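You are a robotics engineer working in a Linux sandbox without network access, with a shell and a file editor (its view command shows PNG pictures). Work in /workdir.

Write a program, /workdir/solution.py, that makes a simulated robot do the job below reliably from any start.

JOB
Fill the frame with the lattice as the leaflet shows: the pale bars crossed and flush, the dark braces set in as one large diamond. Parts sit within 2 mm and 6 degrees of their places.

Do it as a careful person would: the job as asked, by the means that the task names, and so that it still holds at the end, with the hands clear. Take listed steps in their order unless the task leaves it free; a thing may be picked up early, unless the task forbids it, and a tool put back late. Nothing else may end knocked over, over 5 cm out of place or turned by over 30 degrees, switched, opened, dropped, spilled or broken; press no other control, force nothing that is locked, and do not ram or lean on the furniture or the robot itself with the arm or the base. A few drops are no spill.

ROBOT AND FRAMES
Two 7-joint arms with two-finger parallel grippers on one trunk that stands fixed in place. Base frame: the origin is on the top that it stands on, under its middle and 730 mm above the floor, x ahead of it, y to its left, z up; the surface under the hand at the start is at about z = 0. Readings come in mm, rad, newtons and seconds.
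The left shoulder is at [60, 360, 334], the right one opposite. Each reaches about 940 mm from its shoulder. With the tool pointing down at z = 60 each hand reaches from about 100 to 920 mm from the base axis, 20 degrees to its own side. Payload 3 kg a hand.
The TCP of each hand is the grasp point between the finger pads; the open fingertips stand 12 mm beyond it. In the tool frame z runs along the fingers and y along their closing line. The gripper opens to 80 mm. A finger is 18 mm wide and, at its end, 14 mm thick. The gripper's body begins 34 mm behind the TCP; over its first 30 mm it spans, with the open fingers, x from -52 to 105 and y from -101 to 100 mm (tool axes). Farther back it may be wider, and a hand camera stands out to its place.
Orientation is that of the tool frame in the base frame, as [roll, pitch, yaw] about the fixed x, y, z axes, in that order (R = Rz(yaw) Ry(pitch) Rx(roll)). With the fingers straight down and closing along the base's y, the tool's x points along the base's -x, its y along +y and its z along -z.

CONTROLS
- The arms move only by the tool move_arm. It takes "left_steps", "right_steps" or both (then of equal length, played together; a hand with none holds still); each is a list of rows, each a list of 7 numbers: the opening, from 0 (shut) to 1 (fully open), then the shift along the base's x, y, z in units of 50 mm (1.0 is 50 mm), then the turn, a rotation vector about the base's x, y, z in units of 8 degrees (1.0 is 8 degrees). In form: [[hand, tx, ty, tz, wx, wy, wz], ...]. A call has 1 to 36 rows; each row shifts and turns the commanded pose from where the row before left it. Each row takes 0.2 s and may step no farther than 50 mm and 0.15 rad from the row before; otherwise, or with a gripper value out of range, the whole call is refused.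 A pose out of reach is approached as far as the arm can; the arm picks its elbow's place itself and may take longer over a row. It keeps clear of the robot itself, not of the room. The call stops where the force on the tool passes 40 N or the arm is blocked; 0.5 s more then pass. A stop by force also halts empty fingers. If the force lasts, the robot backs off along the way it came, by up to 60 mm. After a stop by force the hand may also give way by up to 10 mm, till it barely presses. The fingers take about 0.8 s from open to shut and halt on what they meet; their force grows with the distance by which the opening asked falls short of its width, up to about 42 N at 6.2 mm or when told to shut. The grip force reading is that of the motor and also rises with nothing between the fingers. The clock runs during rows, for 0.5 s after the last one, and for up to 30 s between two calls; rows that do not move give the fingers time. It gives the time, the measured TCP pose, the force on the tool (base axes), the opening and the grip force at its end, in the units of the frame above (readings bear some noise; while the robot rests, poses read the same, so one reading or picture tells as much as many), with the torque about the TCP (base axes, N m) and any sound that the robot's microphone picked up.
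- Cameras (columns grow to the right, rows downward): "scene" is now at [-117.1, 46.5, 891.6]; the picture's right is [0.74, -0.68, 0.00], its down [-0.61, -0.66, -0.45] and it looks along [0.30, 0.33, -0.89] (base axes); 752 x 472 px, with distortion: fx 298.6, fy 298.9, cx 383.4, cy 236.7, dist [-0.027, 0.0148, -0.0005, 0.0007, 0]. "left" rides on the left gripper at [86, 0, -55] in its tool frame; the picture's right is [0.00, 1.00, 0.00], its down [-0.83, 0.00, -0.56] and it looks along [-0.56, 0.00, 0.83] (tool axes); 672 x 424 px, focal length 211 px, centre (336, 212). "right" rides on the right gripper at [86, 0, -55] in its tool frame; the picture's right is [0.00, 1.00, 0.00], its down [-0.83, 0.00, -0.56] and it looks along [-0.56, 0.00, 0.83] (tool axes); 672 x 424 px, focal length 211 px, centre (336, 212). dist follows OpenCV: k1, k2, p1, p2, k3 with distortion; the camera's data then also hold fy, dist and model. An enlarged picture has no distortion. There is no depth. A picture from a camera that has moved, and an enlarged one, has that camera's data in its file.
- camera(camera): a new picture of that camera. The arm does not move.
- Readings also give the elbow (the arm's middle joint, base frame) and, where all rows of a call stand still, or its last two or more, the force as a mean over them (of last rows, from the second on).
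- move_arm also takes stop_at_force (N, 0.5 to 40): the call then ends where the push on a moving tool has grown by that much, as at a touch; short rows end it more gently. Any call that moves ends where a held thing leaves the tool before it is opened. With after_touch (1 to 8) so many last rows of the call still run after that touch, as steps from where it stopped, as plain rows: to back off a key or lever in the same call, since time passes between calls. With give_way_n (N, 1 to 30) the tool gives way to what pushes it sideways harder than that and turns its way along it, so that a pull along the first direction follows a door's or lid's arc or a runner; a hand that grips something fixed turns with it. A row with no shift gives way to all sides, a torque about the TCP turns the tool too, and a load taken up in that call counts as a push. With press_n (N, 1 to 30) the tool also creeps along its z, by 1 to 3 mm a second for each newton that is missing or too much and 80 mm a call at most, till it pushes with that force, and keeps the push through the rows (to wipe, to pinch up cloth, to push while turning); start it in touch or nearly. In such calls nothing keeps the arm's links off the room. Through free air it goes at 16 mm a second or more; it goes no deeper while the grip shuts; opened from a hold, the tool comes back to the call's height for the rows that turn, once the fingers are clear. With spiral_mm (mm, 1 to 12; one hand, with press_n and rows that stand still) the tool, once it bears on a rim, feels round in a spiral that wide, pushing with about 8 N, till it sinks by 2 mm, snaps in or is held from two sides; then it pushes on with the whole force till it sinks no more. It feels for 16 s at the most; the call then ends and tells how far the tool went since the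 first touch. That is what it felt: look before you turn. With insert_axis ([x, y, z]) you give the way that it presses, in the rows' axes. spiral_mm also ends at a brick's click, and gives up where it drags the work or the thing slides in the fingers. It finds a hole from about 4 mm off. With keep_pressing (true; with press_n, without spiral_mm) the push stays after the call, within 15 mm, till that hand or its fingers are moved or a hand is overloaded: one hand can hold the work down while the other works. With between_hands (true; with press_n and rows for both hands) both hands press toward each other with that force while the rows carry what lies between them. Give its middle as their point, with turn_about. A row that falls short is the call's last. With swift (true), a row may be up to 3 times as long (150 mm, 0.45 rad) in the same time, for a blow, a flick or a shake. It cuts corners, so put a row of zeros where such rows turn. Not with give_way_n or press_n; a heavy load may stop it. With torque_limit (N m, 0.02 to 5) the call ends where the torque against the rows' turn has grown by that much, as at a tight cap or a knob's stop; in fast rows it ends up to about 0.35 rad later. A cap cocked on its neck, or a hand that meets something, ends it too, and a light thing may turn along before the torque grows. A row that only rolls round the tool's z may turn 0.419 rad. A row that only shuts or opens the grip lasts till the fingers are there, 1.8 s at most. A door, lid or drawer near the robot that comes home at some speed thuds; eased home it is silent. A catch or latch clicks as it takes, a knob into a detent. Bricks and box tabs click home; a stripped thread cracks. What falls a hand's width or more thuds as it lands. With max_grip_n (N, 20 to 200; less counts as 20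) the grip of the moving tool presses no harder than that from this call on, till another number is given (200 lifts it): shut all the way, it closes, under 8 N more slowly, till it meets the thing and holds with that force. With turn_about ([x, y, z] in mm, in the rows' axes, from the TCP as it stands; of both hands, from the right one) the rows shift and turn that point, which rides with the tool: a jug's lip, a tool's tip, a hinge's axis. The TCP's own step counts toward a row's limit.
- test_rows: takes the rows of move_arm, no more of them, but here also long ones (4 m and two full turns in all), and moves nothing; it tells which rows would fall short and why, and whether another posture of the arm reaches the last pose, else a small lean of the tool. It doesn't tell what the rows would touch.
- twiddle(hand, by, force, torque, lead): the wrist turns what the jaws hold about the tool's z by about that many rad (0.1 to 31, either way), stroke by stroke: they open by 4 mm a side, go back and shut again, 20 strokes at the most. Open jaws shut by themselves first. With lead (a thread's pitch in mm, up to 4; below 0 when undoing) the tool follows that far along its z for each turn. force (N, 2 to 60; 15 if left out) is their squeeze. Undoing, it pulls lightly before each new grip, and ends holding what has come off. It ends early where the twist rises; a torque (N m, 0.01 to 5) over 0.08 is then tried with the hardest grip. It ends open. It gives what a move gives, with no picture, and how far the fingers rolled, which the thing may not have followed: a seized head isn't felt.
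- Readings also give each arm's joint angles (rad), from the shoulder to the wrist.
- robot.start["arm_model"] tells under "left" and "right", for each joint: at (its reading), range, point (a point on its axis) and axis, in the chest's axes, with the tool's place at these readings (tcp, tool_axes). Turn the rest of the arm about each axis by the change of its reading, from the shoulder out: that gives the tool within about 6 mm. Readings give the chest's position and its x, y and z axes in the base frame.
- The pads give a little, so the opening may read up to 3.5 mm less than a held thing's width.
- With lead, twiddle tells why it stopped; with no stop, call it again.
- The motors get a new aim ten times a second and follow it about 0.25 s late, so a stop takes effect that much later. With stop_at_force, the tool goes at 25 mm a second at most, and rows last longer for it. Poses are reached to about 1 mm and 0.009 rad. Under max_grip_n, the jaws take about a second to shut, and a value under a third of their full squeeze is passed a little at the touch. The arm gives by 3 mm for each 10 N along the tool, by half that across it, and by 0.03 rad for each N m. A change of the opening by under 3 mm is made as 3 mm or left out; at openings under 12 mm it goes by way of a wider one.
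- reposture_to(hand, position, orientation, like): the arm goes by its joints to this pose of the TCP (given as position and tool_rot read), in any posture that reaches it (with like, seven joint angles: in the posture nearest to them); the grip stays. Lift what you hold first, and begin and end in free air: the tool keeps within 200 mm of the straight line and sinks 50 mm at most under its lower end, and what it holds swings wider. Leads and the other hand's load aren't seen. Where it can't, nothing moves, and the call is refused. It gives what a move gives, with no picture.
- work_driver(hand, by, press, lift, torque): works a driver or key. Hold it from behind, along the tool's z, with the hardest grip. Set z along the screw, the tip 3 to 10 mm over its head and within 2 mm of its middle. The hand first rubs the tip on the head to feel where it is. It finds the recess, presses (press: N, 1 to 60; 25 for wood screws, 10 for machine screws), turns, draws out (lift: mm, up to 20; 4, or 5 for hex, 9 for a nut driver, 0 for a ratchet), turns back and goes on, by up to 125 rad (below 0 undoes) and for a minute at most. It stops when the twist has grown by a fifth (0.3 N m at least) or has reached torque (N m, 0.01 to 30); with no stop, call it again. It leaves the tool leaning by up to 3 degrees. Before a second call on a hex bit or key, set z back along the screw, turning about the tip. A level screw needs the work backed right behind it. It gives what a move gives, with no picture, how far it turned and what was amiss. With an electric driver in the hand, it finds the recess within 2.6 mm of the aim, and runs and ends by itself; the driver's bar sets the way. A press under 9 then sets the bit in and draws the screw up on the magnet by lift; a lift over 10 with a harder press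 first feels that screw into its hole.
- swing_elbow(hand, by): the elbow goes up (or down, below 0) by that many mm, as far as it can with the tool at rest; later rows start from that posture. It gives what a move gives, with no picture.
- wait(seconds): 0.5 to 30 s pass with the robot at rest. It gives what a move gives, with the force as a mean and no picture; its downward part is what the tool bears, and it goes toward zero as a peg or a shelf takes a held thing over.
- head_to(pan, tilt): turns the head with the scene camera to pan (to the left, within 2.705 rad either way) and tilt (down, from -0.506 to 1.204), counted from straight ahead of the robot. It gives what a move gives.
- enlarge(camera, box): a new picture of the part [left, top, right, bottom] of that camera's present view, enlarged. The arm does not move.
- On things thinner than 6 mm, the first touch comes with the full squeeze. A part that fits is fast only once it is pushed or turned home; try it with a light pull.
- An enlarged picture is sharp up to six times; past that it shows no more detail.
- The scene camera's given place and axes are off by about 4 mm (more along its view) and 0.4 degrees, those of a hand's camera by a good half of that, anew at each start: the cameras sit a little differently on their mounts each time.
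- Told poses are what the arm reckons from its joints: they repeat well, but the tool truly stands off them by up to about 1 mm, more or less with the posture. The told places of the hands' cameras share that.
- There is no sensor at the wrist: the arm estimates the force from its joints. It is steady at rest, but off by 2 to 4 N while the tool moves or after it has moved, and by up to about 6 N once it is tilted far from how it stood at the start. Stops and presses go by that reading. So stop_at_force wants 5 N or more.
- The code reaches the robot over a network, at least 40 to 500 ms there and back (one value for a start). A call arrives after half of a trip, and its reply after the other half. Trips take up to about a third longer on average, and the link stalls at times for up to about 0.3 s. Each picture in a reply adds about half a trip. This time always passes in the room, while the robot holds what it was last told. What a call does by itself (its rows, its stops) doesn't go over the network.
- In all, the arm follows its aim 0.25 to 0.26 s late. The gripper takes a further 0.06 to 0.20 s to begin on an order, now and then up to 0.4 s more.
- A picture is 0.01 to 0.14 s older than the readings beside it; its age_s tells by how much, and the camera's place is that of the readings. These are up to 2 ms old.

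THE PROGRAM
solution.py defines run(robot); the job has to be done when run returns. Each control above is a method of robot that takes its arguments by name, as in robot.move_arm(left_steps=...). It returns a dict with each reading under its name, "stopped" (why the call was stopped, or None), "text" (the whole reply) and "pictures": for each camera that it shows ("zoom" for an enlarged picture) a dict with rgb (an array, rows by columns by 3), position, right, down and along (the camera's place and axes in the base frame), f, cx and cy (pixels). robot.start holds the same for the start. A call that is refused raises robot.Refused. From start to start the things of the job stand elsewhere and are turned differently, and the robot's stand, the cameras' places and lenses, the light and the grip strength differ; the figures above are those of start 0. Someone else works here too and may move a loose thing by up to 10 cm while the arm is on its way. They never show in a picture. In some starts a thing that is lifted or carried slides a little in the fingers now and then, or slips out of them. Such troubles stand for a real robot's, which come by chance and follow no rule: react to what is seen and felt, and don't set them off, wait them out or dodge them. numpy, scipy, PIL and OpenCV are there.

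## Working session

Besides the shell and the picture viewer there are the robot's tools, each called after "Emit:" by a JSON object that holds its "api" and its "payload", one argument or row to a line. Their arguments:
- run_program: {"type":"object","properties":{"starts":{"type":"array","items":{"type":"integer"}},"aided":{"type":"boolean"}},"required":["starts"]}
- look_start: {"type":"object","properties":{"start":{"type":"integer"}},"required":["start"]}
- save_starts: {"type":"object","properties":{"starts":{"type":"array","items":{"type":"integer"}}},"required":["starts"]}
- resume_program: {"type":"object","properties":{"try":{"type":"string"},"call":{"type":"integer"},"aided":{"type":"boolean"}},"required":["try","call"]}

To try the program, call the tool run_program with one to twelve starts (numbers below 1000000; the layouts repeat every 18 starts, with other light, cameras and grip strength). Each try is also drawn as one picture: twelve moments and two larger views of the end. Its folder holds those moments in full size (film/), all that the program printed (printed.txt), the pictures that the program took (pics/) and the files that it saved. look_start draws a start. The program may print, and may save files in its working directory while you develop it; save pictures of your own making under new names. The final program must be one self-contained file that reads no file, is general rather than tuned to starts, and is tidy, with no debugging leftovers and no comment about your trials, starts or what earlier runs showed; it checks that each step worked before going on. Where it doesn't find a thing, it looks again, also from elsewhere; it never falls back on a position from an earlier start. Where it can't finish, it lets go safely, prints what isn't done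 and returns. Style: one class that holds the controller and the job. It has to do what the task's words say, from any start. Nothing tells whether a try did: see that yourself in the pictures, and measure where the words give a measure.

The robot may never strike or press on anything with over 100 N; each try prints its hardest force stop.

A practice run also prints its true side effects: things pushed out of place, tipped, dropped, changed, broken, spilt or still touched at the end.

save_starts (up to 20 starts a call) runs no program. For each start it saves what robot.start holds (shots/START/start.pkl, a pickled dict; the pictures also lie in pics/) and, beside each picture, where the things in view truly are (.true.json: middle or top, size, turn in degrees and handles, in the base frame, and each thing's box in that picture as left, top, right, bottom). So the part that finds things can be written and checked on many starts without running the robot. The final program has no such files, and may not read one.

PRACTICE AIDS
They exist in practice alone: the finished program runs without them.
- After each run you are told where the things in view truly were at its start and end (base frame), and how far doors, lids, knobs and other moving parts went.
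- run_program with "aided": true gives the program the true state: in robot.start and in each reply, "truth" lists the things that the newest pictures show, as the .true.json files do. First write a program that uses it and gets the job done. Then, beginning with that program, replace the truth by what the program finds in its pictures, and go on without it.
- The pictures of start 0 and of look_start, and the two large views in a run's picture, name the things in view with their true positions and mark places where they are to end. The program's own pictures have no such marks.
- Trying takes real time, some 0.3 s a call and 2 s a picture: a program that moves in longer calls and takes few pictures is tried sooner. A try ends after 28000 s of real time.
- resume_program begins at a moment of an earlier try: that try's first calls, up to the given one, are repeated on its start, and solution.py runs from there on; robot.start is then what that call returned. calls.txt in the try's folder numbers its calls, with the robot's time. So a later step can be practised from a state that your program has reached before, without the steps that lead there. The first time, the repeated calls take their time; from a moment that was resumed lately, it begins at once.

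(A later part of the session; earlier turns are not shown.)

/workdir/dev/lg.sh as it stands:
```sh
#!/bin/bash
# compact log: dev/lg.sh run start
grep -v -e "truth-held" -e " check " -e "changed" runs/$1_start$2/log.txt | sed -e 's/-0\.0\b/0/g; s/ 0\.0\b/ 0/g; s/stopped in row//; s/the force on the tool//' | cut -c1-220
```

Emit:
{"api": "run_program", "payload": {
  "starts": [153,207,205,199,208,209,210,211,212,213,214,215]
}}

```text
start 153: the program ran to its end; ended at 1185 s after 658 calls; force stops 2, the hardest at 40 N; side effects: none; picture: runs/047_start153/film.png
truly, at the start (base frame, mm): notched bar middle [334.0, 520.0, 19.0], turned -90.0 degrees; notched bar middle [376.0, 520.0, 19.0], turned -90.0 degrees; notched bar middle [418.0, 520.0, 19.0], turned -90.0 degrees; notched bar middle [460.0, 520.0, 19.0], turned -90.0 degrees; pointed brace middle [237.0, 64.0, 19.0], turned -70.0 degrees; pointed brace middle [490.0, 229.0, 19.0], turned 96.0 degrees; pointed brace middle [381.0, 45.0, 19.0], turned -90.0 degrees; pointed brace middle [518.0, 29.0, 8.0], turned 79.0 degrees; pointed brace middle [390.0, -138.0, 19.0], turned 77.0 degrees; pointed brace middle [479.0, -125.0, 19.0], turned 168.0 degrees; pointed brace middle [337.0, -39.0, 19.0], turned -13.0 degrees; pointed brace middle [339.0, -88.0, 19.0], turned -9.0 degrees; lattice panel leaflet middle [628.0, 321.0, 133.0], turned -91.0 degrees; lattice frame middle [343.0, 250.0, 20.0], turned -90.0 degrees; lattice panel parts board middle [355.0, 250.0, 8.0], turned -90.0 degrees
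truly, at the end (base frame, mm): notched bar middle [344.0, 250.0, 22.0], turned -90.0 degrees; notched bar middle [298.0, 250.0, 22.0], turned 90.0 degrees; notched bar middle [390.0, 250.0, 22.0], turned -90.0 degrees; notched bar middle [344.0, 251.0, 22.0], turned -180.0 degrees; notched bar middle [344.0, 204.0, 22.0], turned -180.0 degrees; notched bar middle [344.0, 296.0, 22.0], turned -180.0 degrees; pointed brace middle [367.0, 320.0, 22.0], turned -45.0 degrees; pointed brace middle [275.0, 227.0, 22.0], turned 134.0 degrees; pointed brace middle [413.0, 274.0, 22.0], turned -45.0 degrees; pointed brace middle [367.0, 181.0, 22.0], turned 45.0 degrees; pointed brace middle [321.0, 319.0, 22.0], turned -135.0 degrees; pointed brace middle [321.0, 181.0, 22.0], turned -45.0 degrees; pointed brace middle [274.0, 273.0, 22.0], turned -135.0 degrees; pointed brace middle [413.0, 227.0, 22.0], turned 45.0 degrees
Done.

start 207: the program ran to its end; ended at 1230 s after 701 calls; force stops 0; side effects: none; picture: runs/047_start207/film.png
truly, at the start (base frame, mm): notched bar middle [334.0, 520.0, 19.0], turned -90.0 degrees; notched bar middle [376.0, 520.0, 19.0], turned -90.0 degrees; notched bar middle [418.0, 520.0, 19.0], turned -90.0 degrees; notched bar middle [460.0, 520.0, 19.0], turned -90.0 degrees; pointed brace middle [237.0, 64.0, 19.0], turned -70.0 degrees; pointed brace middle [490.0, 229.0, 19.0], turned 96.0 degrees; pointed brace middle [381.0, 45.0, 19.0], turned -90.0 degrees; pointed brace middle [518.0, 29.0, 8.0], turned 79.0 degrees; pointed brace middle [390.0, -138.0, 19.0], turned 77.0 degrees; pointed brace middle [479.0, -125.0, 19.0], turned 168.0 degrees; pointed brace middle [337.0, -39.0, 19.0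], turned -13.0 degrees; pointed brace middle [339.0, -88.0, 19.0], turned -9.0 degrees; lattice panel leaflet middle [628.0, 321.0, 133.0], turned -91.0 degrees; lattice frame middle [343.0, 250.0, 20.0], turned -90.0 degrees; lattice panel parts board middle [355.0, 250.0, 8.0], turned -90.0 degrees
truly, at the end (base frame, mm): notched bar middle [344.0, 250.0, 22.0], turned -90.0 degrees; notched bar middle [297.0, 250.0, 22.0], turned 90.0 degrees; notched bar middle [390.0, 250.0, 22.0], turned -90.0 degrees; notched bar middle [344.0, 250.0, 22.0], turned -180.0 degrees; notched bar middle [344.0, 203.0, 22.0], turned -180.0 degrees; notched bar middle [343.0, 296.0, 22.0], turned -180.0 degrees; pointed brace middle [366.0, 319.0, 22.0], turned -45.0 degrees; pointed brace middle [274.0, 226.0, 22.0], turned -45.0 degrees; pointed brace middle [413.0, 273.0, 22.0], turned -45.0 degrees; pointed brace middle [367.0, 181.0, 22.0], turned 45.0 degrees; pointed brace middle [320.0, 319.0, 22.0], turned -134.0 degrees; pointed brace middle [321.0, 180.0, 22.0], turned -44.0 degrees; pointed brace middle [274.0, 273.0, 22.0], turned -135.0 degrees; pointed brace middle [413.0, 227.0, 22.0], turned -135.0 degrees
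Done.

start 205: the program ran to its end; ended at 1186 s after 651 calls; force stops 0; side effects: none; picture: runs/047_start205/film.png
truly, at the start (base frame, mm): notched bar middle [292.0, 470.0, 19.0], turned -90.0 degrees; notched bar middle [376.0, 470.0, 19.0], turned -90.0 degrees; notched bar middle [418.0, 470.0, 19.0], turned -90.0 degrees; notched bar middle [460.0, 470.0, 19.0], turned -90.0 degrees; pointed brace middle [238.0, -122.0, 19.0], turned -79.0 degrees; pointed brace middle [326.0, 61.0, 19.0], turned -21.0 degrees; pointed brace middle [498.0, 96.0, 19.0], turned -90.0 degrees; pointed brace middle [465.0, 50.0, 19.0], turned -73.0 degrees; pointed brace middle [197.0, -11.0, 8.0], turned 91.0 degrees; pointed brace middle [192.0, 89.0, 16.0], turned -1.0 degrees; pointed brace middle [323.0, -201.0, 16.0], turned -92.0 degrees; pointed brace middle [237.0, -209.0, 9.0], turned -121.0 degrees; lattice panel leaflet middle [636.0, 186.0, 133.0], turned -87.0 degrees; lattice frame middle [343.0, 200.0, 20.0], turned -90.0 degrees; lattice panel parts board middle [355.0, 200.0, 8.0], turned -90.0 degrees
truly, at the end (base frame, mm): notched bar middle [297.0, 200.0, 22.0], turned 90.0 degrees; notched bar middle [390.0, 200.0, 22.0], turned -90.0 degrees; notched bar middle [344.0, 200.0, 22.0], turned 90.0 degrees; notched bar middle [343.0, 247.0, 22.0], turned -180.0 degrees; notched bar middle [344.0, 200.0, 22.0], turned -180.0 degrees; notched bar middle [344.0, 154.0, 22.0], turned -180.0 degrees; pointed brace middle [320.0, 270.0, 22.0], turned 45.0 degrees; pointed brace middle [413.0, 224.0, 22.0], turned -45.0 degrees; pointed brace middle [367.0, 131.0, 22.0], turned -135.0 degrees; pointed brace middle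 [366.0, 270.0, 22.0], turned -44.0 degrees; pointed brace middle [321.0, 131.0, 22.0], turned 135.0 degrees; pointed brace middle [274.0, 223.0, 22.0], turned 46.0 degrees; pointed brace middle [413.0, 178.0, 22.0], turned -134.0 degrees; pointed brace middle [275.0, 177.0, 22.0], turned 135.0 degrees
Done.

start 199: the program ran to its end; ended at 1415 s after 764 calls; force stops 0; side effects: none; picture: runs/047_start199/film.png
truly, at the start (base frame, mm): notched bar middle [202.0, 586.0, 19.0], turned 86.0 degrees; notched bar middle [242.0, 620.0, 19.0], turned -90.0 degrees; notched bar middle [284.0, 620.0, 19.0], turned -90.0 degrees; notched bar middle [326.0, 620.0, 19.0], turned -90.0 degrees; notched bar middle [368.0, 620.0, 19.0], turned -90.0 degrees; notched bar middle [410.0, 620.0, 19.0], turned -90.0 degrees; pointed brace middle [299.0, -24.0, 19.0], turned 10.0 degrees; pointed brace middle [333.0, 175.0, 19.0], turned 23.0 degrees; pointed brace middle [472.0, 366.0, 3.0], turned -84.0 degrees; pointed brace middle [473.0, 253.0, 8.0], turned -79.0 degrees; pointed brace middle [283.0, 88.0, 19.0], turned 81.0 degrees; pointed brace middle [403.0, 85.0, 19.0], turned 172.0 degrees; pointed brace middle [433.0, 24.0, 19.0], turned -121.0 degrees; pointed brace middle [175.0, 197.0, 19.0], turned 13.0 degrees; lattice frame middle [293.0, 350.0, 20.0], turned -90.0 degrees; lattice panel parts board middle [305.0, 350.0, 8.0], turned -90.0 degrees
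truly, at the end (base frame, mm): 
Done.

start 208: the program ran to its end; ended at 1352 s after 827 calls; force stops 2, the hardest at 40 N; side effects: none; picture: runs/047_start208/film.png
truly, at the start (base frame, mm): notched bar middle [214.0, 357.0, 19.0], turned 81.0 degrees; notched bar middle [292.0, 370.0, 19.0], turned -90.0 degrees; notched bar middle [334.0, 370.0, 19.0], turned -90.0 degrees; notched bar middle [376.0, 370.0, 19.0], turned -90.0 degrees; notched bar middle [418.0, 370.0, 19.0], turned -90.0 degrees; notched bar middle [460.0, 370.0, 19.0], turned -90.0 degrees; pointed brace middle [278.0, -309.0, 3.0], turned -21.0 degrees; pointed brace middle [323.0, -105.0, 19.0], turned -90.0 degrees; pointed brace middle [476.0, 60.0, 19.0], turned 114.0 degrees; pointed brace middle [436.0, -35.0, 19.0], turned -158.0 degrees; pointed brace middle [346.0, -161.0, 19.0], turned -93.0 degrees; pointed brace middle [179.0, -36.0, 3.0], turned -82.0 degrees; pointed brace middle [203.0, -263.0, 19.0], turned 89.0 degrees; pointed brace middle [488.0, -131.0, 19.0], turned 93.0 degrees; lattice panel leaflet middle [630.0, 96.0, 133.0], turned -89.0 degrees; lattice frame middle [343.0, 100.0, 20.0], turned -90.0 degrees
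truly, at the end (base frame, mm): notched bar middle [389.0, 100.0, 22.0], turned 90.0 degrees; notched bar middle [297.0, 100.0, 22.0], turned -90.0 degrees; notched bar middle [343.0, 100.0, 22.0], turned -90.0 degrees; notched bar middle [343.0, 146.0, 22.0], turned -180.0 degrees; notched bar middle [343.0, 100.0, 22.0], turned -180.0 degrees; notched bar middle [343.0, 53.0, 22.0], turned -180.0 degrees; pointed brace middle [412.0, 76.0, 22.0], turned 45.0 degrees; pointed brace middle [412.0, 123.0, 22.0], turned -45.0 degrees; pointed brace middle [320.0, 30.0, 22.0], turned -45.0 degrees; pointed brace middle [273.0, 123.0, 22.0], turned -135.0 degrees; pointed brace middle [366.0, 169.0, 22.0], turned -45.0 degrees; pointed brace middle [366.0, 30.0, 22.0], turned 44.0 degrees; pointed brace middle [319.0, 169.0, 22.0], turned 45.0 degrees; pointed brace middle [274.0, 77.0, 22.0], turned -45.0 degrees
Done.

start 209: the program ran to its end; ended at 1355 s after 737 calls; force stops 0; side effects: none; picture: runs/047_start209/film.png
truly, at the start (base frame, mm): notched bar middle [186.0, 294.0, 10.0], turned 73.0 degrees; notched bar middle [292.0, 270.0, 19.0], turned -90.0 degrees; notched bar middle [334.0, 270.0, 19.0], turned -90.0 degrees; notched bar middle [376.0, 270.0, 19.0], turned -90.0 degrees; notched bar middle [418.0, 270.0, 19.0], turned -90.0 degrees; notched bar middle [460.0, 270.0, 19.0], turned -90.0 degrees; pointed brace middle [323.0, -403.0, 15.0], turned 95.0 degrees; pointed brace middle [369.0, -152.0, 19.0], turned -169.0 degrees; pointed brace middle [525.0, -200.0, 3.0], turned 96.0 degrees; pointed brace middle [503.0, -68.0, 19.0], turned 70.0 degrees; pointed brace middle [407.0, -386.0, 19.0], turned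 5.0 degrees; pointed brace middle [247.0, -388.0, 19.0], turned 41.0 degrees; pointed brace middle [268.0, -168.0, 19.0], turned -121.0 degrees; pointed brace middle [302.0, -247.0, 19.0], turned -155.0 degrees; lattice panel leaflet middle [640.0, 0.0, 133.0], turned -90.0 degrees; lattice frame middle [343.0, 0.0, 20.0], turned -90.0 degrees
truly, at the end (base frame, mm): notched bar middle [389.0, -1.0, 22.0], turned -90.0 degrees; notched bar middle [342.0, -1.0, 22.0], turned -90.0 degrees; notched bar middle [297.0, -1.0, 22.0], turned -90.0 degrees; notched bar middle [343.0, -47.0, 22.0], turned 0.0 degrees; notched bar middle [343.0, -1.0, 22.0], turned 0.0 degrees; notched bar middle [343.0, 46.0, 22.0], turned -180.0 degrees; pointed brace middle [320.0, -70.0, 22.0], turned -45.0 degrees; pointed brace middle [273.0, 23.0, 22.0], turned -135.0 degrees; pointed brace middle [411.0, -24.0, 22.0], turned 45.0 degrees; pointed brace middle [366.0, -70.0, 22.0], turned -135.0 degrees; pointed brace middle [320.0, 69.0, 22.0], turned 45.0 degrees; pointed brace middle [273.0, -24.0, 22.0], turned -45.0 degrees; pointed brace middle [366.0, 69.0, 22.0], turned -46.0 degrees; pointed brace middle [412.0, 23.0, 22.0], turned -45.0 degrees
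Done.

start 210: the program ran to its end; ended at 1251 s after 600 calls; force stops 2, the hardest at 40 N; side effects: none; picture: runs/047_start210/film.png
truly, at the start (base frame, mm): notched bar middle [191.0, 107.0, 17.0], turned 134.0 degrees; notched bar middle [292.0, 170.0, 19.0], turned -90.0 degrees; notched bar middle [502.0, 227.0, 19.0], turned 78.0 degrees; notched bar middle [376.0, 170.0, 19.0], turned -90.0 degrees; notched bar middle [418.0, 170.0, 19.0], turned -90.0 degrees; notched bar middle [460.0, 170.0, 19.0], turned -90.0 degrees; pointed brace middle [266.0, -437.0, 19.0], turned -163.0 degrees; pointed brace middle [331.0, -249.0, 19.0], turned 0.0 degrees; pointed brace middle [499.0, -170.0, 19.0], turned 146.0 degrees; pointed brace middle [478.0, -301.0, 19.0], turned -30.0 degrees; pointed brace middle [246.0, -374.0, 19.0], turned -147.0 degrees; pointed brace middle [292.0, -496.0, 17.0], turned 89.0 degrees; pointed brace middle [491.0, -422.0, 19.0], turned 123.0 degrees; pointed brace middle [442.0, -488.0, 19.0], turned 140.0 degrees; lattice panel leaflet middle [651.0, -81.0, 133.0], turned -89.0 degrees; lattice frame middle [343.0, -100.0, 20.0], turned -90.0 degrees
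truly, at the end (base frame, mm): notched bar middle [389.0, -100.0, 22.0], turned 90.0 degrees; notched bar middle [343.0, -100.0, 22.0], turned -90.0 degrees; notched bar middle [296.0, -99.0, 22.0], turned 90.0 degrees; notched bar middle [343.0, -146.0, 22.0], turned 0.0 degrees; notched bar middle [343.0, -99.0, 22.0], turned 0.0 degrees; notched bar middle [343.0, -53.0, 22.0], turned 0.0 degrees; pointed brace middle [319.0, -169.0, 22.0], turned 135.0 degrees; pointed brace middle [365.0, -169.0, 22.0], turned 45.0 degrees; pointed brace middle [273.0, -76.0, 22.0], turned -135.0 degrees; pointed brace middle [413.0, -77.0, 22.0], turned 135.0 degrees; pointed brace middle [273.0, -123.0, 22.0], turned -45.0 degrees; pointed brace middle [412.0, -123.0, 22.0], turned 45.0 degrees; pointed brace middle [366.0, -31.0, 22.0], turned 135.0 degrees; pointed brace middle [320.0, -30.0, 22.0], turned -134.0 degrees
Done.

start 211: the program ran to its end; ended at 1580 s after 709 calls; force stops 0; side effects: none; picture: runs/047_start211/film.png
truly, at the start (base frame, mm): notched bar middle [242.0, 620.0, 19.0], turned -90.0 degrees; notched bar middle [284.0, 620.0, 19.0], turned -90.0 degrees; notched bar middle [326.0, 620.0, 19.0], turned -90.0 degrees; notched bar middle [368.0, 620.0, 19.0], turned -90.0 degrees; notched bar middle [410.0, 620.0, 19.0], turned -90.0 degrees; pointed brace middle [429.0, 67.0, 19.0], turned -45.0 degrees; pointed brace middle [482.0, 367.0, 3.0], turned -107.0 degrees; pointed brace middle [445.0, 176.0, 19.0], turned 23.0 degrees; pointed brace middle [308.0, 212.0, 19.0], turned 164.0 degrees; pointed brace middle [151.0, 12.0, 19.0], turned -146.0 degrees; pointed brace middle [185.0, 116.0, 19.0],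 turned 176.0 degrees; pointed brace middle [166.0, 79.0, 19.0], turned 148.0 degrees; pointed brace middle [288.0, 80.0, 19.0], turned 143.0 degrees; lattice frame middle [293.0, 350.0, 20.0], turned -90.0 degrees; lattice panel leaflet middle [593.0, 377.0, 133.0], turned -89.0 degrees; split spindle middle [266.0, -235.0, 82.0], turned 10.0 degrees
truly, at the end (base frame, mm): notched bar middle [248.0, 350.0, 22.0], turned -90.0 degrees; notched bar middle [293.0, 350.0, 22.0], turned 90.0 degrees; notched bar middle [340.0, 350.0, 22.0], turned -90.0 degrees; notched bar middle [294.0, 304.0, 22.0], turned 180.0 degrees; notched bar middle [294.0, 350.0, 22.0], turned 180.0 degrees; notched bar middle [294.0, 397.0, 22.0], turned 180.0 degrees; pointed brace middle [317.0, 281.0, 22.0], turned -134.0 degrees; pointed brace middle [224.0, 328.0, 22.0], turned 135.0 degrees; pointed brace middle [363.0, 327.0, 22.0], turned 45.0 degrees; pointed brace middle [317.0, 419.0, 22.0], turned 135.0 degrees; pointed brace middle [224.0, 373.0, 22.0], turned -135.0 degrees; pointed brace middle [270.0, 281.0, 22.0], turned 135.0 degrees; pointed brace middle [271.0, 420.0, 22.0], turned -134.0 degrees; pointed brace middle [363.0, 373.0, 22.0], turned 135.0 degrees
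Done.

start 212: the program ran to its end; ended at 1073 s after 639 calls; force stops 0; side effects: none; picture: runs/047_start212/film.png
truly, at the start (base frame, mm): notched bar middle [201.0, 279.0, 19.0], turned 92.0 degrees; notched bar middle [292.0, 270.0, 19.0], turned -90.0 degrees; notched bar middle [334.0, 270.0, 19.0], turned -90.0 degrees; notched bar middle [376.0, 270.0, 19.0], turned -90.0 degrees; notched bar middle [418.0, 270.0, 19.0], turned -90.0 degrees; notched bar middle [460.0, 270.0, 19.0], turned -90.0 degrees; pointed brace middle [249.0, -385.0, 19.0], turned 139.0 degrees; pointed brace middle [506.0, 19.0, 19.0], turned 133.0 degrees; pointed brace middle [495.0, -194.0, 19.0], turned 153.0 degrees; pointed brace middle [491.0, -74.0, 19.0], turned -164.0 degrees; pointed brace middle [327.0, -338.0, 19.0], turned 28.0 degrees; pointed brace middle [539.0, -234.0, 3.0], turned 111.0 degrees; pointed brace middle [188.0, -144.0, 9.0], turned -138.0 degrees; pointed brace middle [315.0, -165.0, 19.0], turned 68.0 degrees; lattice panel leaflet middle [640.0, 0.0, 133.0], turned -90.0 degrees; split spindle middle [316.0, -585.0, 82.0], turned 10.0 degrees
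truly, at the end (base frame, mm): notched bar middle [390.0, 0.0, 22.0], turned 90.0 degrees; notched bar middle [343.0, 0.0, 22.0], turned -90.0 degrees; notched bar middle [297.0, 0.0, 22.0], turned -90.0 degrees; notched bar middle [344.0, -46.0, 22.0], turned 0.0 degrees; notched bar middle [343.0, 0.0, 22.0], turned 0.0 degrees; notched bar middle [343.0, 46.0, 22.0], turned -180.0 degrees; pointed brace middle [274.0, -24.0, 22.0], turned -45.0 degrees; pointed brace middle [321.0, -69.0, 22.0], turned 135.0 degrees; pointed brace middle [274.0, 23.0, 22.0], turned 45.0 degrees; pointed brace middle [320.0, 69.0, 22.0], turned -134.0 degrees; pointed brace middle [413.0, 23.0, 22.0], turned 135.0 degrees; pointed brace middle [367.0, -69.0, 22.0], turned -135.0 degrees; pointed brace middle [413.0, -23.0, 22.0], turned 45.0 degrees; pointed brace middle [366.0, 69.0, 22.0], turned 136.0 degrees
Done.

start 213: the program ran to its end; ended at 1423 s after 668 calls; force stops 1, the hardest at 40 N; side effects: none; picture: runs/047_start213/film.png
truly, at the start (base frame, mm): notched bar middle [250.0, 370.0, 19.0], turned -90.0 degrees; notched bar middle [195.0, 356.0, 8.0], turned -91.0 degrees; notched bar middle [334.0, 370.0, 19.0], turned -90.0 degrees; notched bar middle [376.0, 370.0, 19.0], turned -90.0 degrees; notched bar middle [418.0, 370.0, 19.0], turned -90.0 degrees; notched bar middle [460.0, 370.0, 19.0], turned -90.0 degrees; pointed brace middle [189.0, 40.0, 8.0], turned -97.0 degrees; pointed brace middle [477.0, -84.0, 19.0], turned 59.0 degrees; pointed brace middle [326.0, -67.0, 19.0], turned -27.0 degrees; pointed brace middle [492.0, 95.0, 19.0], turned -118.0 degrees; pointed brace middle [486.0, -256.0, 19.0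], turned -113.0 degrees; pointed brace middle [534.0, -174.0, 3.0], turned 52.0 degrees; pointed brace middle [178.0, -233.0, 3.0], turned 111.0 degrees; pointed brace middle [310.0, -262.0, 19.0], turned -117.0 degrees; lattice panel leaflet middle [639.0, 132.0, 133.0], turned -90.0 degrees; lattice frame middle [343.0, 100.0, 20.0], turned -90.0 degrees
truly, at the end (base frame, mm): notched bar middle [390.0, 101.0, 22.0], turned -90.0 degrees; notched bar middle [343.0, 101.0, 22.0], turned 90.0 degrees; notched bar middle [298.0, 101.0, 22.0], turned -90.0 degrees; notched bar middle [344.0, 147.0, 22.0], turned -180.0 degrees; notched bar middle [344.0, 101.0, 22.0], turned -180.0 degrees; notched bar middle [344.0, 54.0, 22.0], turned -180.0 degrees; pointed brace middle [321.0, 31.0, 22.0], turned -45.0 degrees; pointed brace middle [320.0, 170.0, 22.0], turned 46.0 degrees; pointed brace middle [413.0, 124.0, 22.0], turned -45.0 degrees; pointed brace middle [366.0, 31.0, 22.0], turned 45.0 degrees; pointed brace middle [274.0, 124.0, 22.0], turned -135.0 degrees; pointed brace middle [413.0, 77.0, 22.0], turned 45.0 degrees; pointed brace middle [274.0, 77.0, 22.0], turned -45.0 degrees; pointed brace middle [366.0, 170.0, 22.0], turned -45.0 degrees
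Done.

start 214: the program ran to its end; ended at 1297 s after 685 calls; force stops 0; side effects: none; picture: runs/047_start214/film.png
truly, at the start (base frame, mm): notched bar middle [334.0, 470.0, 19.0], turned -90.0 degrees; notched bar middle [376.0, 470.0, 19.0], turned -90.0 degrees; notched bar middle [418.0, 470.0, 19.0], turned -90.0 degrees; notched bar middle [460.0, 470.0, 19.0], turned -90.0 degrees; pointed brace middle [189.0, 174.0, 3.0], turned -84.0 degrees; pointed brace middle [323.0, 42.0, 19.0], turned -47.0 degrees; pointed brace middle [482.0, 142.0, 19.0], turned -87.0 degrees; pointed brace middle [403.0, 67.0, 19.0], turned 14.0 degrees; pointed brace middle [403.0, -182.0, 19.0], turned 18.0 degrees; pointed brace middle [308.0, -208.0, 3.0], turned 17.0 degrees; pointed brace middle [226.0, -68.0, 19.0], turned 85.0 degrees; pointed brace middle [469.0, -167.0, 19.0], turned -95.0 degrees; lattice panel leaflet middle [637.0, 178.0, 133.0], turned -87.0 degrees; lattice frame middle [343.0, 200.0, 20.0], turned -90.0 degrees; lattice panel parts board middle [355.0, 200.0, 8.0], turned -90.0 degrees
truly, at the end (base frame, mm): notched bar middle [344.0, 200.0, 22.0], turned -90.0 degrees; notched bar middle [297.0, 200.0, 22.0], turned 90.0 degrees; notched bar middle [390.0, 201.0, 22.0], turned -90.0 degrees; notched bar middle [343.0, 247.0, 22.0], turned -180.0 degrees; notched bar middle [344.0, 201.0, 22.0], turned -180.0 degrees; notched bar middle [344.0, 154.0, 22.0], turned -180.0 degrees; pointed brace middle [321.0, 131.0, 22.0], turned 135.0 degrees; pointed brace middle [413.0, 224.0, 22.0], turned -45.0 degrees; pointed brace middle [367.0, 131.0, 22.0], turned -135.0 degrees; pointed brace middle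 [413.0, 177.0, 22.0], turned -135.0 degrees; pointed brace middle [320.0, 270.0, 22.0], turned -134.0 degrees; pointed brace middle [275.0, 177.0, 22.0], turned 134.0 degrees; pointed brace middle [366.0, 270.0, 22.0], turned 135.0 degrees; pointed brace middle [274.0, 223.0, 22.0], turned -135.0 degrees
Done.

start 215: the program ran to its end; ended at 1070 s after 575 calls; force stops 0; side effects: none; picture: runs/047_start215/film.png
truly, at the start (base frame, mm): notched bar middle [182.0, 645.0, 11.0], turned 58.0 degrees; notched bar middle [292.0, 620.0, 19.0], turned -90.0 degrees; notched bar middle [334.0, 620.0, 19.0], turned -90.0 degrees; notched bar middle [376.0, 620.0, 19.0], turned -90.0 degrees; notched bar middle [418.0, 620.0, 19.0], turned -90.0 degrees; notched bar middle [460.0, 620.0, 19.0], turned -90.0 degrees; pointed brace middle [402.0, 57.0, 19.0], turned -3.0 degrees; pointed brace middle [498.0, 321.0, 19.0], turned -148.0 degrees; pointed brace middle [496.0, 378.0, 19.0], turned -28.0 degrees; pointed brace middle [461.0, 165.0, 19.0], turned -74.0 degrees; pointed brace middle [357.0, -44.0, 17.0], turned -87.0 degrees; pointed brace middle [181.0, 231.0, 8.0], turned 145.0 degrees; pointed brace middle [435.0, 0.0, 19.0], turned -22.0 degrees; pointed brace middle [189.0, 30.0, 16.0], turned 5.0 degrees; lattice panel leaflet middle [651.0, 335.0, 133.0], turned -90.0 degrees; lattice frame middle [343.0, 350.0, 20.0], turned -90.0 degrees
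truly, at the end (base frame, mm): notched bar middle [297.0, 350.0, 22.0], turned 90.0 degrees; notched bar middle [343.0, 350.0, 22.0], turned -90.0 degrees; notched bar middle [390.0, 350.0, 22.0], turned -90.0 degrees; notched bar middle [344.0, 304.0, 22.0], turned -180.0 degrees; notched bar middle [343.0, 350.0, 22.0], turned -180.0 degrees; notched bar middle [343.0, 397.0, 22.0], turned -180.0 degrees; pointed brace middle [412.0, 328.0, 22.0], turned 46.0 degrees; pointed brace middle [366.0, 420.0, 22.0], turned 135.0 degrees; pointed brace middle [412.0, 374.0, 22.0], turned -44.0 degrees; pointed brace middle [320.0, 419.0, 22.0], turned 45.0 degrees; pointed brace middle [367.0, 281.0, 22.0], turned -135.0 degrees; pointed brace middle [274.0, 327.0, 22.0], turned -45.0 degrees; pointed brace middle [321.0, 281.0, 22.0], turned -44.0 degrees; pointed brace middle [274.0, 373.0, 22.0], turned -135.0 degrees
Done.
```

```bash
cd /workdir; ls; cat dev/build.sh; cat dev/odd.sh; cp main.py dev/main_047.py; wc -l src/*; grep -n "note" src/*.py
```

```text
__pycache__
dev
main.py
pics
runs
shots
solution.py
src
start0
#!/bin/bash
cd /workdir; cat src/[0-9]*.py > main.py
if [ -n "$1" ]; then cat main.py dev/$1.py > solution.py; else cp main.py solution.py; fi
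python3 -m py_compile solution.py && wc -l solution.py
#!/bin/bash
# odd lines of a run: dev/odd.sh run starts...
r=$1; shift
for s in "$@"; do echo == $s; dev/lg.sh $r $s | awk '/Looking|Trace|Error|REFUSED|lost|survey|hand_over|set_down|passed|blocked|None/ || ($3=="insert" && $4>1.2) || ($3=="press" && ($4>0.9||$4<-0.9)) || ($3=="look" && $NF<0.7) || ($3=="measure" && $NF<0.75) || ($3=="level" && ($4>2||$4<-2))' | cut -c1-${W:-125} | head -${N:-40}; done
  147 src/00_head.py
   72 src/10_kin.py
  134 src/20_motion.py
   54 src/30_view.py
  101 src/40_fit.py
  253 src/45_parts.py
   89 src/50_map.py
  100 src/55_survey.py
  243 src/60_plan.py
  349 src/70_skills.py
   96 src/80_job.py
    3 src/99_tail.py
 1641 total
src/20_motion.py:47:            self.note("lost", self.state[hand + "_finger_gap"], held.width, self.tool(hand)[:3, 3])
src/45_parts.py:219:            self.note(kind, fullness, unscrew(guess), pose, share)
src/45_parts.py:251:    def note(self, *values):
src/55_survey.py:83:        self.note("frame", off)
src/55_survey.py:92:            self.note("check", place.kind, np.fmin.reduce(misfits) > 0.12, misfits)
src/70_skills.py:26:        self.note("look", part.kind, off, share)
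src/70_skills.py:140:        self.note("rub", touch[2, 3] - start[2, 3], self.tool(hand)[:3, 3] - way[-1][:3, 3], self.state[hand + "_force"])
src/70_skills.py:164:        self.note("shove", start[:3, 3], move[:3, 3], self.tool(hand)[:3, 3] - (move @ start)[:3, 3])
src/70_skills.py:210:            self.note("measure", frame is not None and unscrew(inverse(self.frame) @ frame), unscrew(inverse(view.tool @ held.seat) @ pose), within - beyond, share)
src/70_skills.py:232:        self.note("level", -deeper, self.state[hand + "_force"], self.firmness)
src/70_skills.py:258:        self.note("insert", early, unscrew(inverse(poses[-1]) @ self.tool(hand)), self.state[hand + "_force"], proud)
src/70_skills.py:309:                self.note("press", heights[0] - heights[1], heights[1] - pair[1][2, 3], hand, cost, pair[0][:2, 3], pair[1][:2, 3])
src/80_job.py:25:            self.note("plan", plan and (plan.hand, plan.part.kind, unscrew(plan.part.pose), plan.row, plan.cost))
```

```bash
cd /workdir; dev/odd.sh 047 153 207 205 199 208 209 210 211 212 213 214 215 2>&1 | cut -c1-200 | head -120
```

```text
== 153
  87 #17 survey (6 8) [343.4 249.8 0 0 0 -0.1]
 132 #18    stop left row 9 (left hand): F passed its li [0.1 0.7 13.2] (-1.30 -0.40 0.60)
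 132 #18 level -2.78 (-1.30 -0.40 0.60) 16.00
 213 #21    stop left row 7 (left hand): F passed its li [-0.2 0.5 10.3] (-0.50 0.20 -2.80)
 242 #21 plan None
 309 #31 survey (4 8) [343.4 249.8 0 0 0 -0.1]
 373 #32 hand_over left right
 388 #32 set_down right [342.8 -0.2 19.0]
 404 #33 level -7.60 (-0.10 0.30 0.50) 16.00
Looking again: a bar has slid in the fingers, or the top of the frame is not there.
 415 #33 set_down right [343.1 99.8 19.0]
 449 #41 survey (4 8) [343.4 249.8 0 0 0 -0.1]
 690 #49 measure [-0.4 -0.3 0.3 0.1 0.2 0.5] [-0.7 0.1 -0.1 0 0 0.1] 0.81 0.54
 876 #55    stop right None [2.1 -0.3 10.2] (1.20 -0.90 -1.40)
1114 #64 set_down left [418.1 99.6 19.0]
== 207
  87 #17 survey (6 8) [342.9 249.6 0 0 0 0]
 242 #21 plan None
 312 #31 survey (4 8) [342.9 249.6 0 0 0 0]
 365 #32 hand_over left right
 380 #32 set_down right [318.0 -0.4 19.0]
 595 #39 lost 0.00 5.00 [458.7 497.8 104.2]
Looking again: the left hand does not hold its bar.
 633 #49 survey (1 8) [342.9 249.6 0 0 0 0]
 671 #51 insert 1.35 [-0.7 -0.2 -1.2 0 0 0] (2.00 0.60 2.80) 0.00
 978 #62 lost 0.00 5.00 [457.7 -26.0 77.2]
Looking again: the right hand does not hold its brace.
1030 #72 survey (0 3) [342.9 249.6 0 0 0 0]
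1160 #77 set_down left [418.0 99.7 19.0]
== 205
  93 #17 survey (6 8) [342.4 199.7 0 0 0 0.2]
 206 #21 insert 2.83 [-0.5 0.1 -2.9 -0.1 -0.1 0.1] (0.10 1.20 0.40) 0.00
 217 #22 insert 2.82 [-0.1 -0.1 -3.0 0.1 0 0] (-0.40 1.60 0.40) 0.00
 229 #23 insert 2.13 [-0.3 0 -2.2 -0.4 0 0.1] (1.40 3.60 6.50) 0.00
Looking again: a bar does not go into its place.
 232 #23 REFUSED left [142.9 24.6 62.9 -113.7 113.5 24.6]
 245 #23 set_down left [142.6 149.0 8.0]
 285 #31 survey (5 8) [342.4 199.7 0 0 0 0.2]
 409 #34 hand_over left right
 424 #34 set_down right [318.2 -50.4 19.0]
 663 #42 measure [0.9 0.1 -0.1 -0.1 0.3 -0.1] [-0.6 0.1 0 0 0 0.1] 0.77 0.65
1029 #55 set_down left [467.8 75.1 19.0]
1106 #58 hand_over left right
1122 #58 set_down right [393.2 -50.2 19.0]
== 199
  89 #17 survey (6 8) [292.3 350.0 0 0 0 0.1]
 209 #20 set_down left [167.7 74.9 19.0]
 305 #23 REFUSED left [117.7 23.2 63.1 -117.5 -117.5 -18.7]
 305 #23 REFUSED left [92.7 -1.8 63.1 -117.5 -117.5 -18.7]
 318 #23 set_down left [167.7 74.9 19.0]
 350 #24 level -3.75 (0.20 1.00 -0.40) 16.00
 352 #24    stop right None [5.6 -10.9 0.3] (0.60 -10.00 -0.90)
 353 #25    stop right None [4.0 -7.5 1.1] (0.00 0.10 -1.40)
 356 #25 insert 14.99 [-1.7 -1.6 -15.7 0.6 0.5 0.5] (-0.30 -5.00 0.60) 1.84
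 361 #25 level 3.24 (0.20 0.60 -0.20) 9.60
 362 #25    stop right None [7.4 -11.3 -1.5] (0.90 0.20 -1.40)
 363 #26    stop right None [8.1 11.9 -2.5] (1.10 0.20 -1.30)
 370 #26 insert 11.68 [-6.5 -0.5 -9.9 0 0.1 -0.1] (0.50 0.70 0.30) 0.00
 376 #26 level -3.88 (0.00 0.20 1.00) 9.60
 377 #26    stop right None [7.1 -12.7 -2.3] (0.50 -8.60 -1.10)
 377 #27 measure [-2.6 16.6 0 0 -0.1 -0.5] [-1.2 -0.1 0 0 0 0.1] -0.33 0.62
 378 #27    stop right None [7.1 -39.6 -2.2] (-0.20 -14.00 -0.20)
 378 #28 measure [-2.4 16.9 -0.2 0 -0.1 -0.5] [-1.0 -0.1 0 0 0 0.1] -0.33 0.62
 380 #28    stop right None [6.1 -36.2 -0.3] (-0.10 1.20 -0.60)
 380 #29 measure False [-11.5 0 0 0 0 0] 0.32 0.12
Looking again: the bar in the hand, or the frame, is not to be made out.
 436 #37 survey (4 8) [289.6 366.0 0 0 0 0]
 468 #38 REFUSED right [114.7 15.8 60.8 127.1 -127.1 0.3]
 479 #38 set_down right [264.7 16.0 19.0]
 536 #40 REFUSED right [246.7 442.6 67.4 -85.6 148.2 7.5]
 593 #42 measure [0.2 0.3 0.6 -0.1 0.1 0] [-0.9 0 0 0 0 0.1] 0.79 0.38
 665 #44 measure [1.0 0 0.3 0 0.1 0.1] [0.1 0 0 -0.1 0 0] 0.82 0.53
 737 #46 measure [0.7 0 0.5 0 0.1 0.2] [-0.3 0.1 0 0 0 0.1] 0.81 0.47
1080 #58 measure [0.6 0 0.3 0 0 -0.3] [-0.4 0.1 -0.1 0 0 0] 0.61 0.70
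1131 #59 lost 35.40 57.00 [444.5 219.5 73.9]
Looking again: the left hand does not hold its brace.
1174 #69 survey (0 2) [289.6 366.0 0 0 0 0]
1206 #70 hand_over right left
1224 #70 set_down left [414.6 191.1 19.0]
1276 #73 hand_over left left
1288 #73 set_down left [414.6 516.1 13.5]
1321 #74 hand_over left right
1342 #74 set_down right [314.7 16.0 19.0]
== 208
  91 #17 survey (6 8) [342.6 100.1 0 0 0 0]
 253 #22    stop right None [46.6 209.0 -109.4] (-1.60 0.70 -2.50)
 267 #22 set_down right [167.6 200.0 8.0]
 757 #40 set_down left [442.6 250.2 19.0]
 830 #43 set_down right [467.8 -149.8 19.0]
 891 #46 hand_over left left
 900 #46 set_down left [142.7 -50.0 2.5]
 916 #47 lost 0.00 16.00 [151.4 -34.6 15.9]
Looking again: the right hand does not hold its brace.
 948 #57 survey (0 2) [342.6 100.1 0 0 0 0]
 965 #58 lost 18.80 16.00 [181.5 -98.6 18.8]
Looking again: the right hand does not hold its brace.
1006 #68 survey (0 2) [342.6 100.1 0 0 0 0]
1048 #69 hand_over right left
1070 #69 set_down left [367.7 -49.8 19.0]
1138 #72 hand_over left left
1147 #72 set_down left [292.8 -149.9 13.5]
Looking again: the fingers met something above a brace.
1194 #81 survey (0 1) [342.6 100.1 0 0 0 0]
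Looking again: the fingers met something above a brace.
1246 #90 survey (0 1) [342.6 100.1 0 0 0 0]
1278 #91 hand_over left right
1295 #91 set_down right [442.8 -174.8 19.0]
1333 #93    stop right row 6 (right hand): F passed its l [-0.5 -0.3 11.8] (-0.50 -0.60 -1.10)
== 209
  83 #17 survey (6 8) [342.9 0.6 0 0 0 0]
 252 #22 lost 0.00 16.00 [171.1 244.9 21.0]
Looking again: the right hand does not hold its bar.
 306 #32 survey (4 8) [342.9 0.6 0 0 0 0]
 306 #32 plan None
 345 #32    stop right None [-4.0 -2.9 -6.9] (0.40 0.30 -1.90)
 426 #42 survey (4 8) [342.9 0.6 0 0 0 0]
 478 #43 hand_over right left
 498 #43 set_down left [167.8 -74.3 8.0]
1044 #63 measure [0.6 -0.4 0.3 0 0.1 0.1] [0.1 0.3 0 0 0 0.1] 0.54 0.54
```

```bash
cd /workdir; dev/odd.sh 047 209 210 211 212 213 214 215 2>&1 | cut -c1-200 | head -120; ls runs | tail -14; ls runs/047*199*
```

```text
== 209
  83 #17 survey (6 8) [342.9 0.6 0 0 0 0]
 252 #22 lost 0.00 16.00 [171.1 244.9 21.0]
Looking again: the right hand does not hold its bar.
 306 #32 survey (4 8) [342.9 0.6 0 0 0 0]
 306 #32 plan None
 345 #32    stop right None [-4.0 -2.9 -6.9] (0.40 0.30 -1.90)
 426 #42 survey (4 8) [342.9 0.6 0 0 0 0]
 478 #43 hand_over right left
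 498 #43 set_down left [167.8 -74.3 8.0]
1044 #63 measure [0.6 -0.4 0.3 0 0.1 0.1] [0.1 0.3 0 0 0 0.1] 0.54 0.54
1105 #64 set_down right [467.8 -124.5 19.0]
1149 #66 plan None
1220 #76 survey (0 1) [342.9 0.6 0 0 0 0]
1268 #77 hand_over right left
1289 #77 set_down left [392.8 -149.5 19.0]
== 210
 110 #17 survey (6 8) [343.1 -99.3 0 0 0 -0.1]
 152 #18 look bar [0.2 -1.0 0 0 0 -1.0] 0.67
 452 #25    stop left row 5 (left hand): F passed its li [0.0 -0.1 10.9] (-1.00 0.00 0.60)
 636 #29    stop left row 6 (left hand): F passed its li [0.1 0.2 11.4] (-0.80 0.80 1.20)
1032 #42 set_down right [417.3 -524.4 8.0]
1095 #45 lost 0.00 5.00 [272.5 -434.6 79.6]
Looking again: the right hand does not hold its brace.
1145 #55 survey (0 1) [343.1 -99.3 0 0 0 -0.1]
1181 #56 set_down right [392.4 -449.4 19.0]
== 211
 115 #17 survey (6 8) [292.7 350.0 0 0 0 0.1]
 247 #20 set_down left [293.5 0 19.0]
 395 #23 hand_over left right
 415 #23 set_down right [318.6 -25.0 19.0]
 446 #25 insert 2.93 [-0.9 -0.3 -2.8 0.1 0 0.1] (-1.50 -0.20 3.30) 0.00
 454 #25    stop right None [4.9 -7.2 0.6] (-0.60 -1.40 0.30)
 460 #26 insert 2.75 [-0.3 -0.6 -2.9 0.3 -0.3 0] (-1.20 -6.10 9.10) 0.00
 467 #26    stop right None [4.5 -7.3 0] (-0.70 -1.50 1.60)
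 564 #29 measure [-0.3 0.3 0.3 0 0.2 -0.1] [-1.0 0 0.1 0 0 0] 0.81 0.68
 647 #31 measure [0.2 -0.2 0.3 0 0.1 -0.1] [-1.1 0.1 0 0 0 0.1] 0.79 0.52
 732 #33 measure [0.7 -0.1 0.4 0 0.1 -0.1] [-0.4 0.2 0 0 0 0.2] 0.85 0.72
1004 #41 REFUSED right [272.8 422.7 68.2 -158.2 -65.7 -25.1]
1036 #41    stop right None [48.8 184.4 -68.7] (-0.30 0.40 0.60)
1037 #41    stop right None [48.2 183.2 -69.2] (0.00 -0.10 0.50)
1218 #47 plan None
1268 #47    stop left None [15.4 -6.1 -210.8] (0.60 0.40 -0.60)
1269 #47    stop left None [14.2 -5.7 -208.6] (0.60 -0.50 -0.60)
1323 #57 survey (0 1) [292.7 350.0 0 0 0 0.1]
1323 #57 plan None
1411 #67 survey (0 1) [292.7 350.0 0 0 0 0.1]
1466 #68 hand_over left right
1491 #68 set_down right [343.5 0.1 19.0]
== 212
  76 #17 survey (6 8) [343.7 -0.2 0 0 0 0]
 775 #41 set_down left [418.7 149.8 19.0]
 849 #44 hand_over left right
 869 #44 set_down right [418.7 149.8 19.0]
 917 #46 plan None
 957 #56 survey (0 1) [343.7 -0.2 0 0 0 0]
 994 #57 hand_over right left
1014 #57 set_down left [368.8 -150.2 19.0]
== 213
 119 #17 survey (6 8) [342.1 99.6 0 0 0 0.3]
 257 #22 insert 1.70 [-1.1 0.3 -1.4 0.1 -0.3 -0.1] (0.00 -2.70 3.50) 0.00
 271 #23 insert 1.75 [-0.8 -0.3 -1.6 0 -0.2 -0.2] (-1.10 -1.80 4.00) 0.00
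 285 #24 insert 1.41 [-0.4 0.4 -1.4 -0.1 -0.5 0] (-1.30 -0.90 4.70) 0.00
 311 #24 press 2.90 -0.30 right 2.38 [388.7 29.2] [365.7 1.7]
 330 #24 press 14.90 0.00 right 3.62 [387.9 170.5] [364.7 197.7]
 344 #24    stop right None [-0.3 0 -15.0] (-0.10 0.20 4.40)
 441 #25 set_down right [142.7 -26.5 8.0]
 494 #27    stop left row 8 (left hand): F passed its li [0.1 -0.2 10.7] (-0.90 -1.00 -0.20)
1102 #44 set_down left [466.4 225.2 19.0]
1196 #48 hand_over left right
1216 #48 set_down right [418.4 -150.0 19.0]
1282 #51 hand_over right right
1294 #51 set_down right [468.5 -174.7 13.5]
1330 #52 hand_over right left
1355 #52 set_down left [342.9 -50.4 19.0]
== 214
  95 #17 survey (6 8) [343.0 200.0 0 0 0 0.2]
 300 #22 hand_over left left
 321 #22 set_down left [143.7 -25.6 2.5]
 331 #22 REFUSED right [143.7 -20.5 60.4 113.4 -113.4 25.1]
 368 #23 hand_over left right
 385 #23 set_down right [344.0 -150.0 19.0]
 626 #31 measure [0.2 -0.6 0.2 0 0.2 0] [-0.4 -0.1 0 0 0 0] 0.76 0.62
 960 #42 set_down left [468.4 75.3 19.0]
1024 #45 hand_over right right
1034 #45 set_down right [143.4 74.4 2.5]
1072 #46 hand_over left right
1089 #46 set_down right [318.7 -50.1 19.0]
1157 #50 hand_over left left
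1166 #50 set_down left [319.2 -225.1 2.5]
1205 #51 hand_over right left
1224 #51 set_down left [293.7 -50.2 19.0]
== 215
  93 #17 survey (6 8) [342.8 350.8 0 0 0 0.2]
 284 #22 hand_over left right
 300 #22 set_down right [244.1 -74.5 8.0]
 537 #29 level 4.94 (2.30 1.30 -0.80) 16.00
 755 #37 level 3.06 (1.10 -1.50 2.00) 16.00
 974 #45 hand_over right left
 989 #45 set_down left [418.6 101.0 19.0]
046_start206
046_start207
047_start153
047_start199
047_start205
047_start207
047_start208
047_start209
047_start210
047_start211
047_start212
047_start213
047_start214
047_start215
calls.txt
film
film.png
log.txt
pics
printed.txt
solution.py
v001.pkl
v002.pkl
v003.pkl
v004.pkl
v005.pkl
v006.pkl
v007.pkl
v008.pkl
v009.pkl
v010.pkl
v011.pkl
v012.pkl
v013.pkl
v014.pkl
v015.pkl
v016.pkl
v017.pkl
v018.pkl
v019.pkl
v020.pkl
v021.pkl
v022.pkl
v023.pkl
v024.pkl
v025.pkl
v026.pkl
v027.pkl
v028.pkl
v029.pkl
v030.pkl
v031.pkl
v032.pkl
v033.pkl
v034.pkl
v035.pkl
v036.pkl
v037.pkl
v038.pkl
v039.pkl
v040.pkl
v041.pkl
v042.pkl
v043.pkl
v044.pkl
v045.pkl
v046.pkl
v047.pkl
v048.pkl
v049.pkl
v050.pkl
v051.pkl
v052.pkl
v053.pkl
v054.pkl
v055.pkl
v056.pkl
v057.pkl
v058.pkl
v059.pkl
v060.pkl
v061.pkl
v062.pkl
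v063.pkl
v064.pkl
v065.pkl
v066.pkl
v067.pkl
v068.pkl
v069.pkl
v070.pkl
v071.pkl
v072.pkl
v073.pkl
v074.pkl
v075.pkl
v076.pkl
v077.pkl
v078.pkl
```

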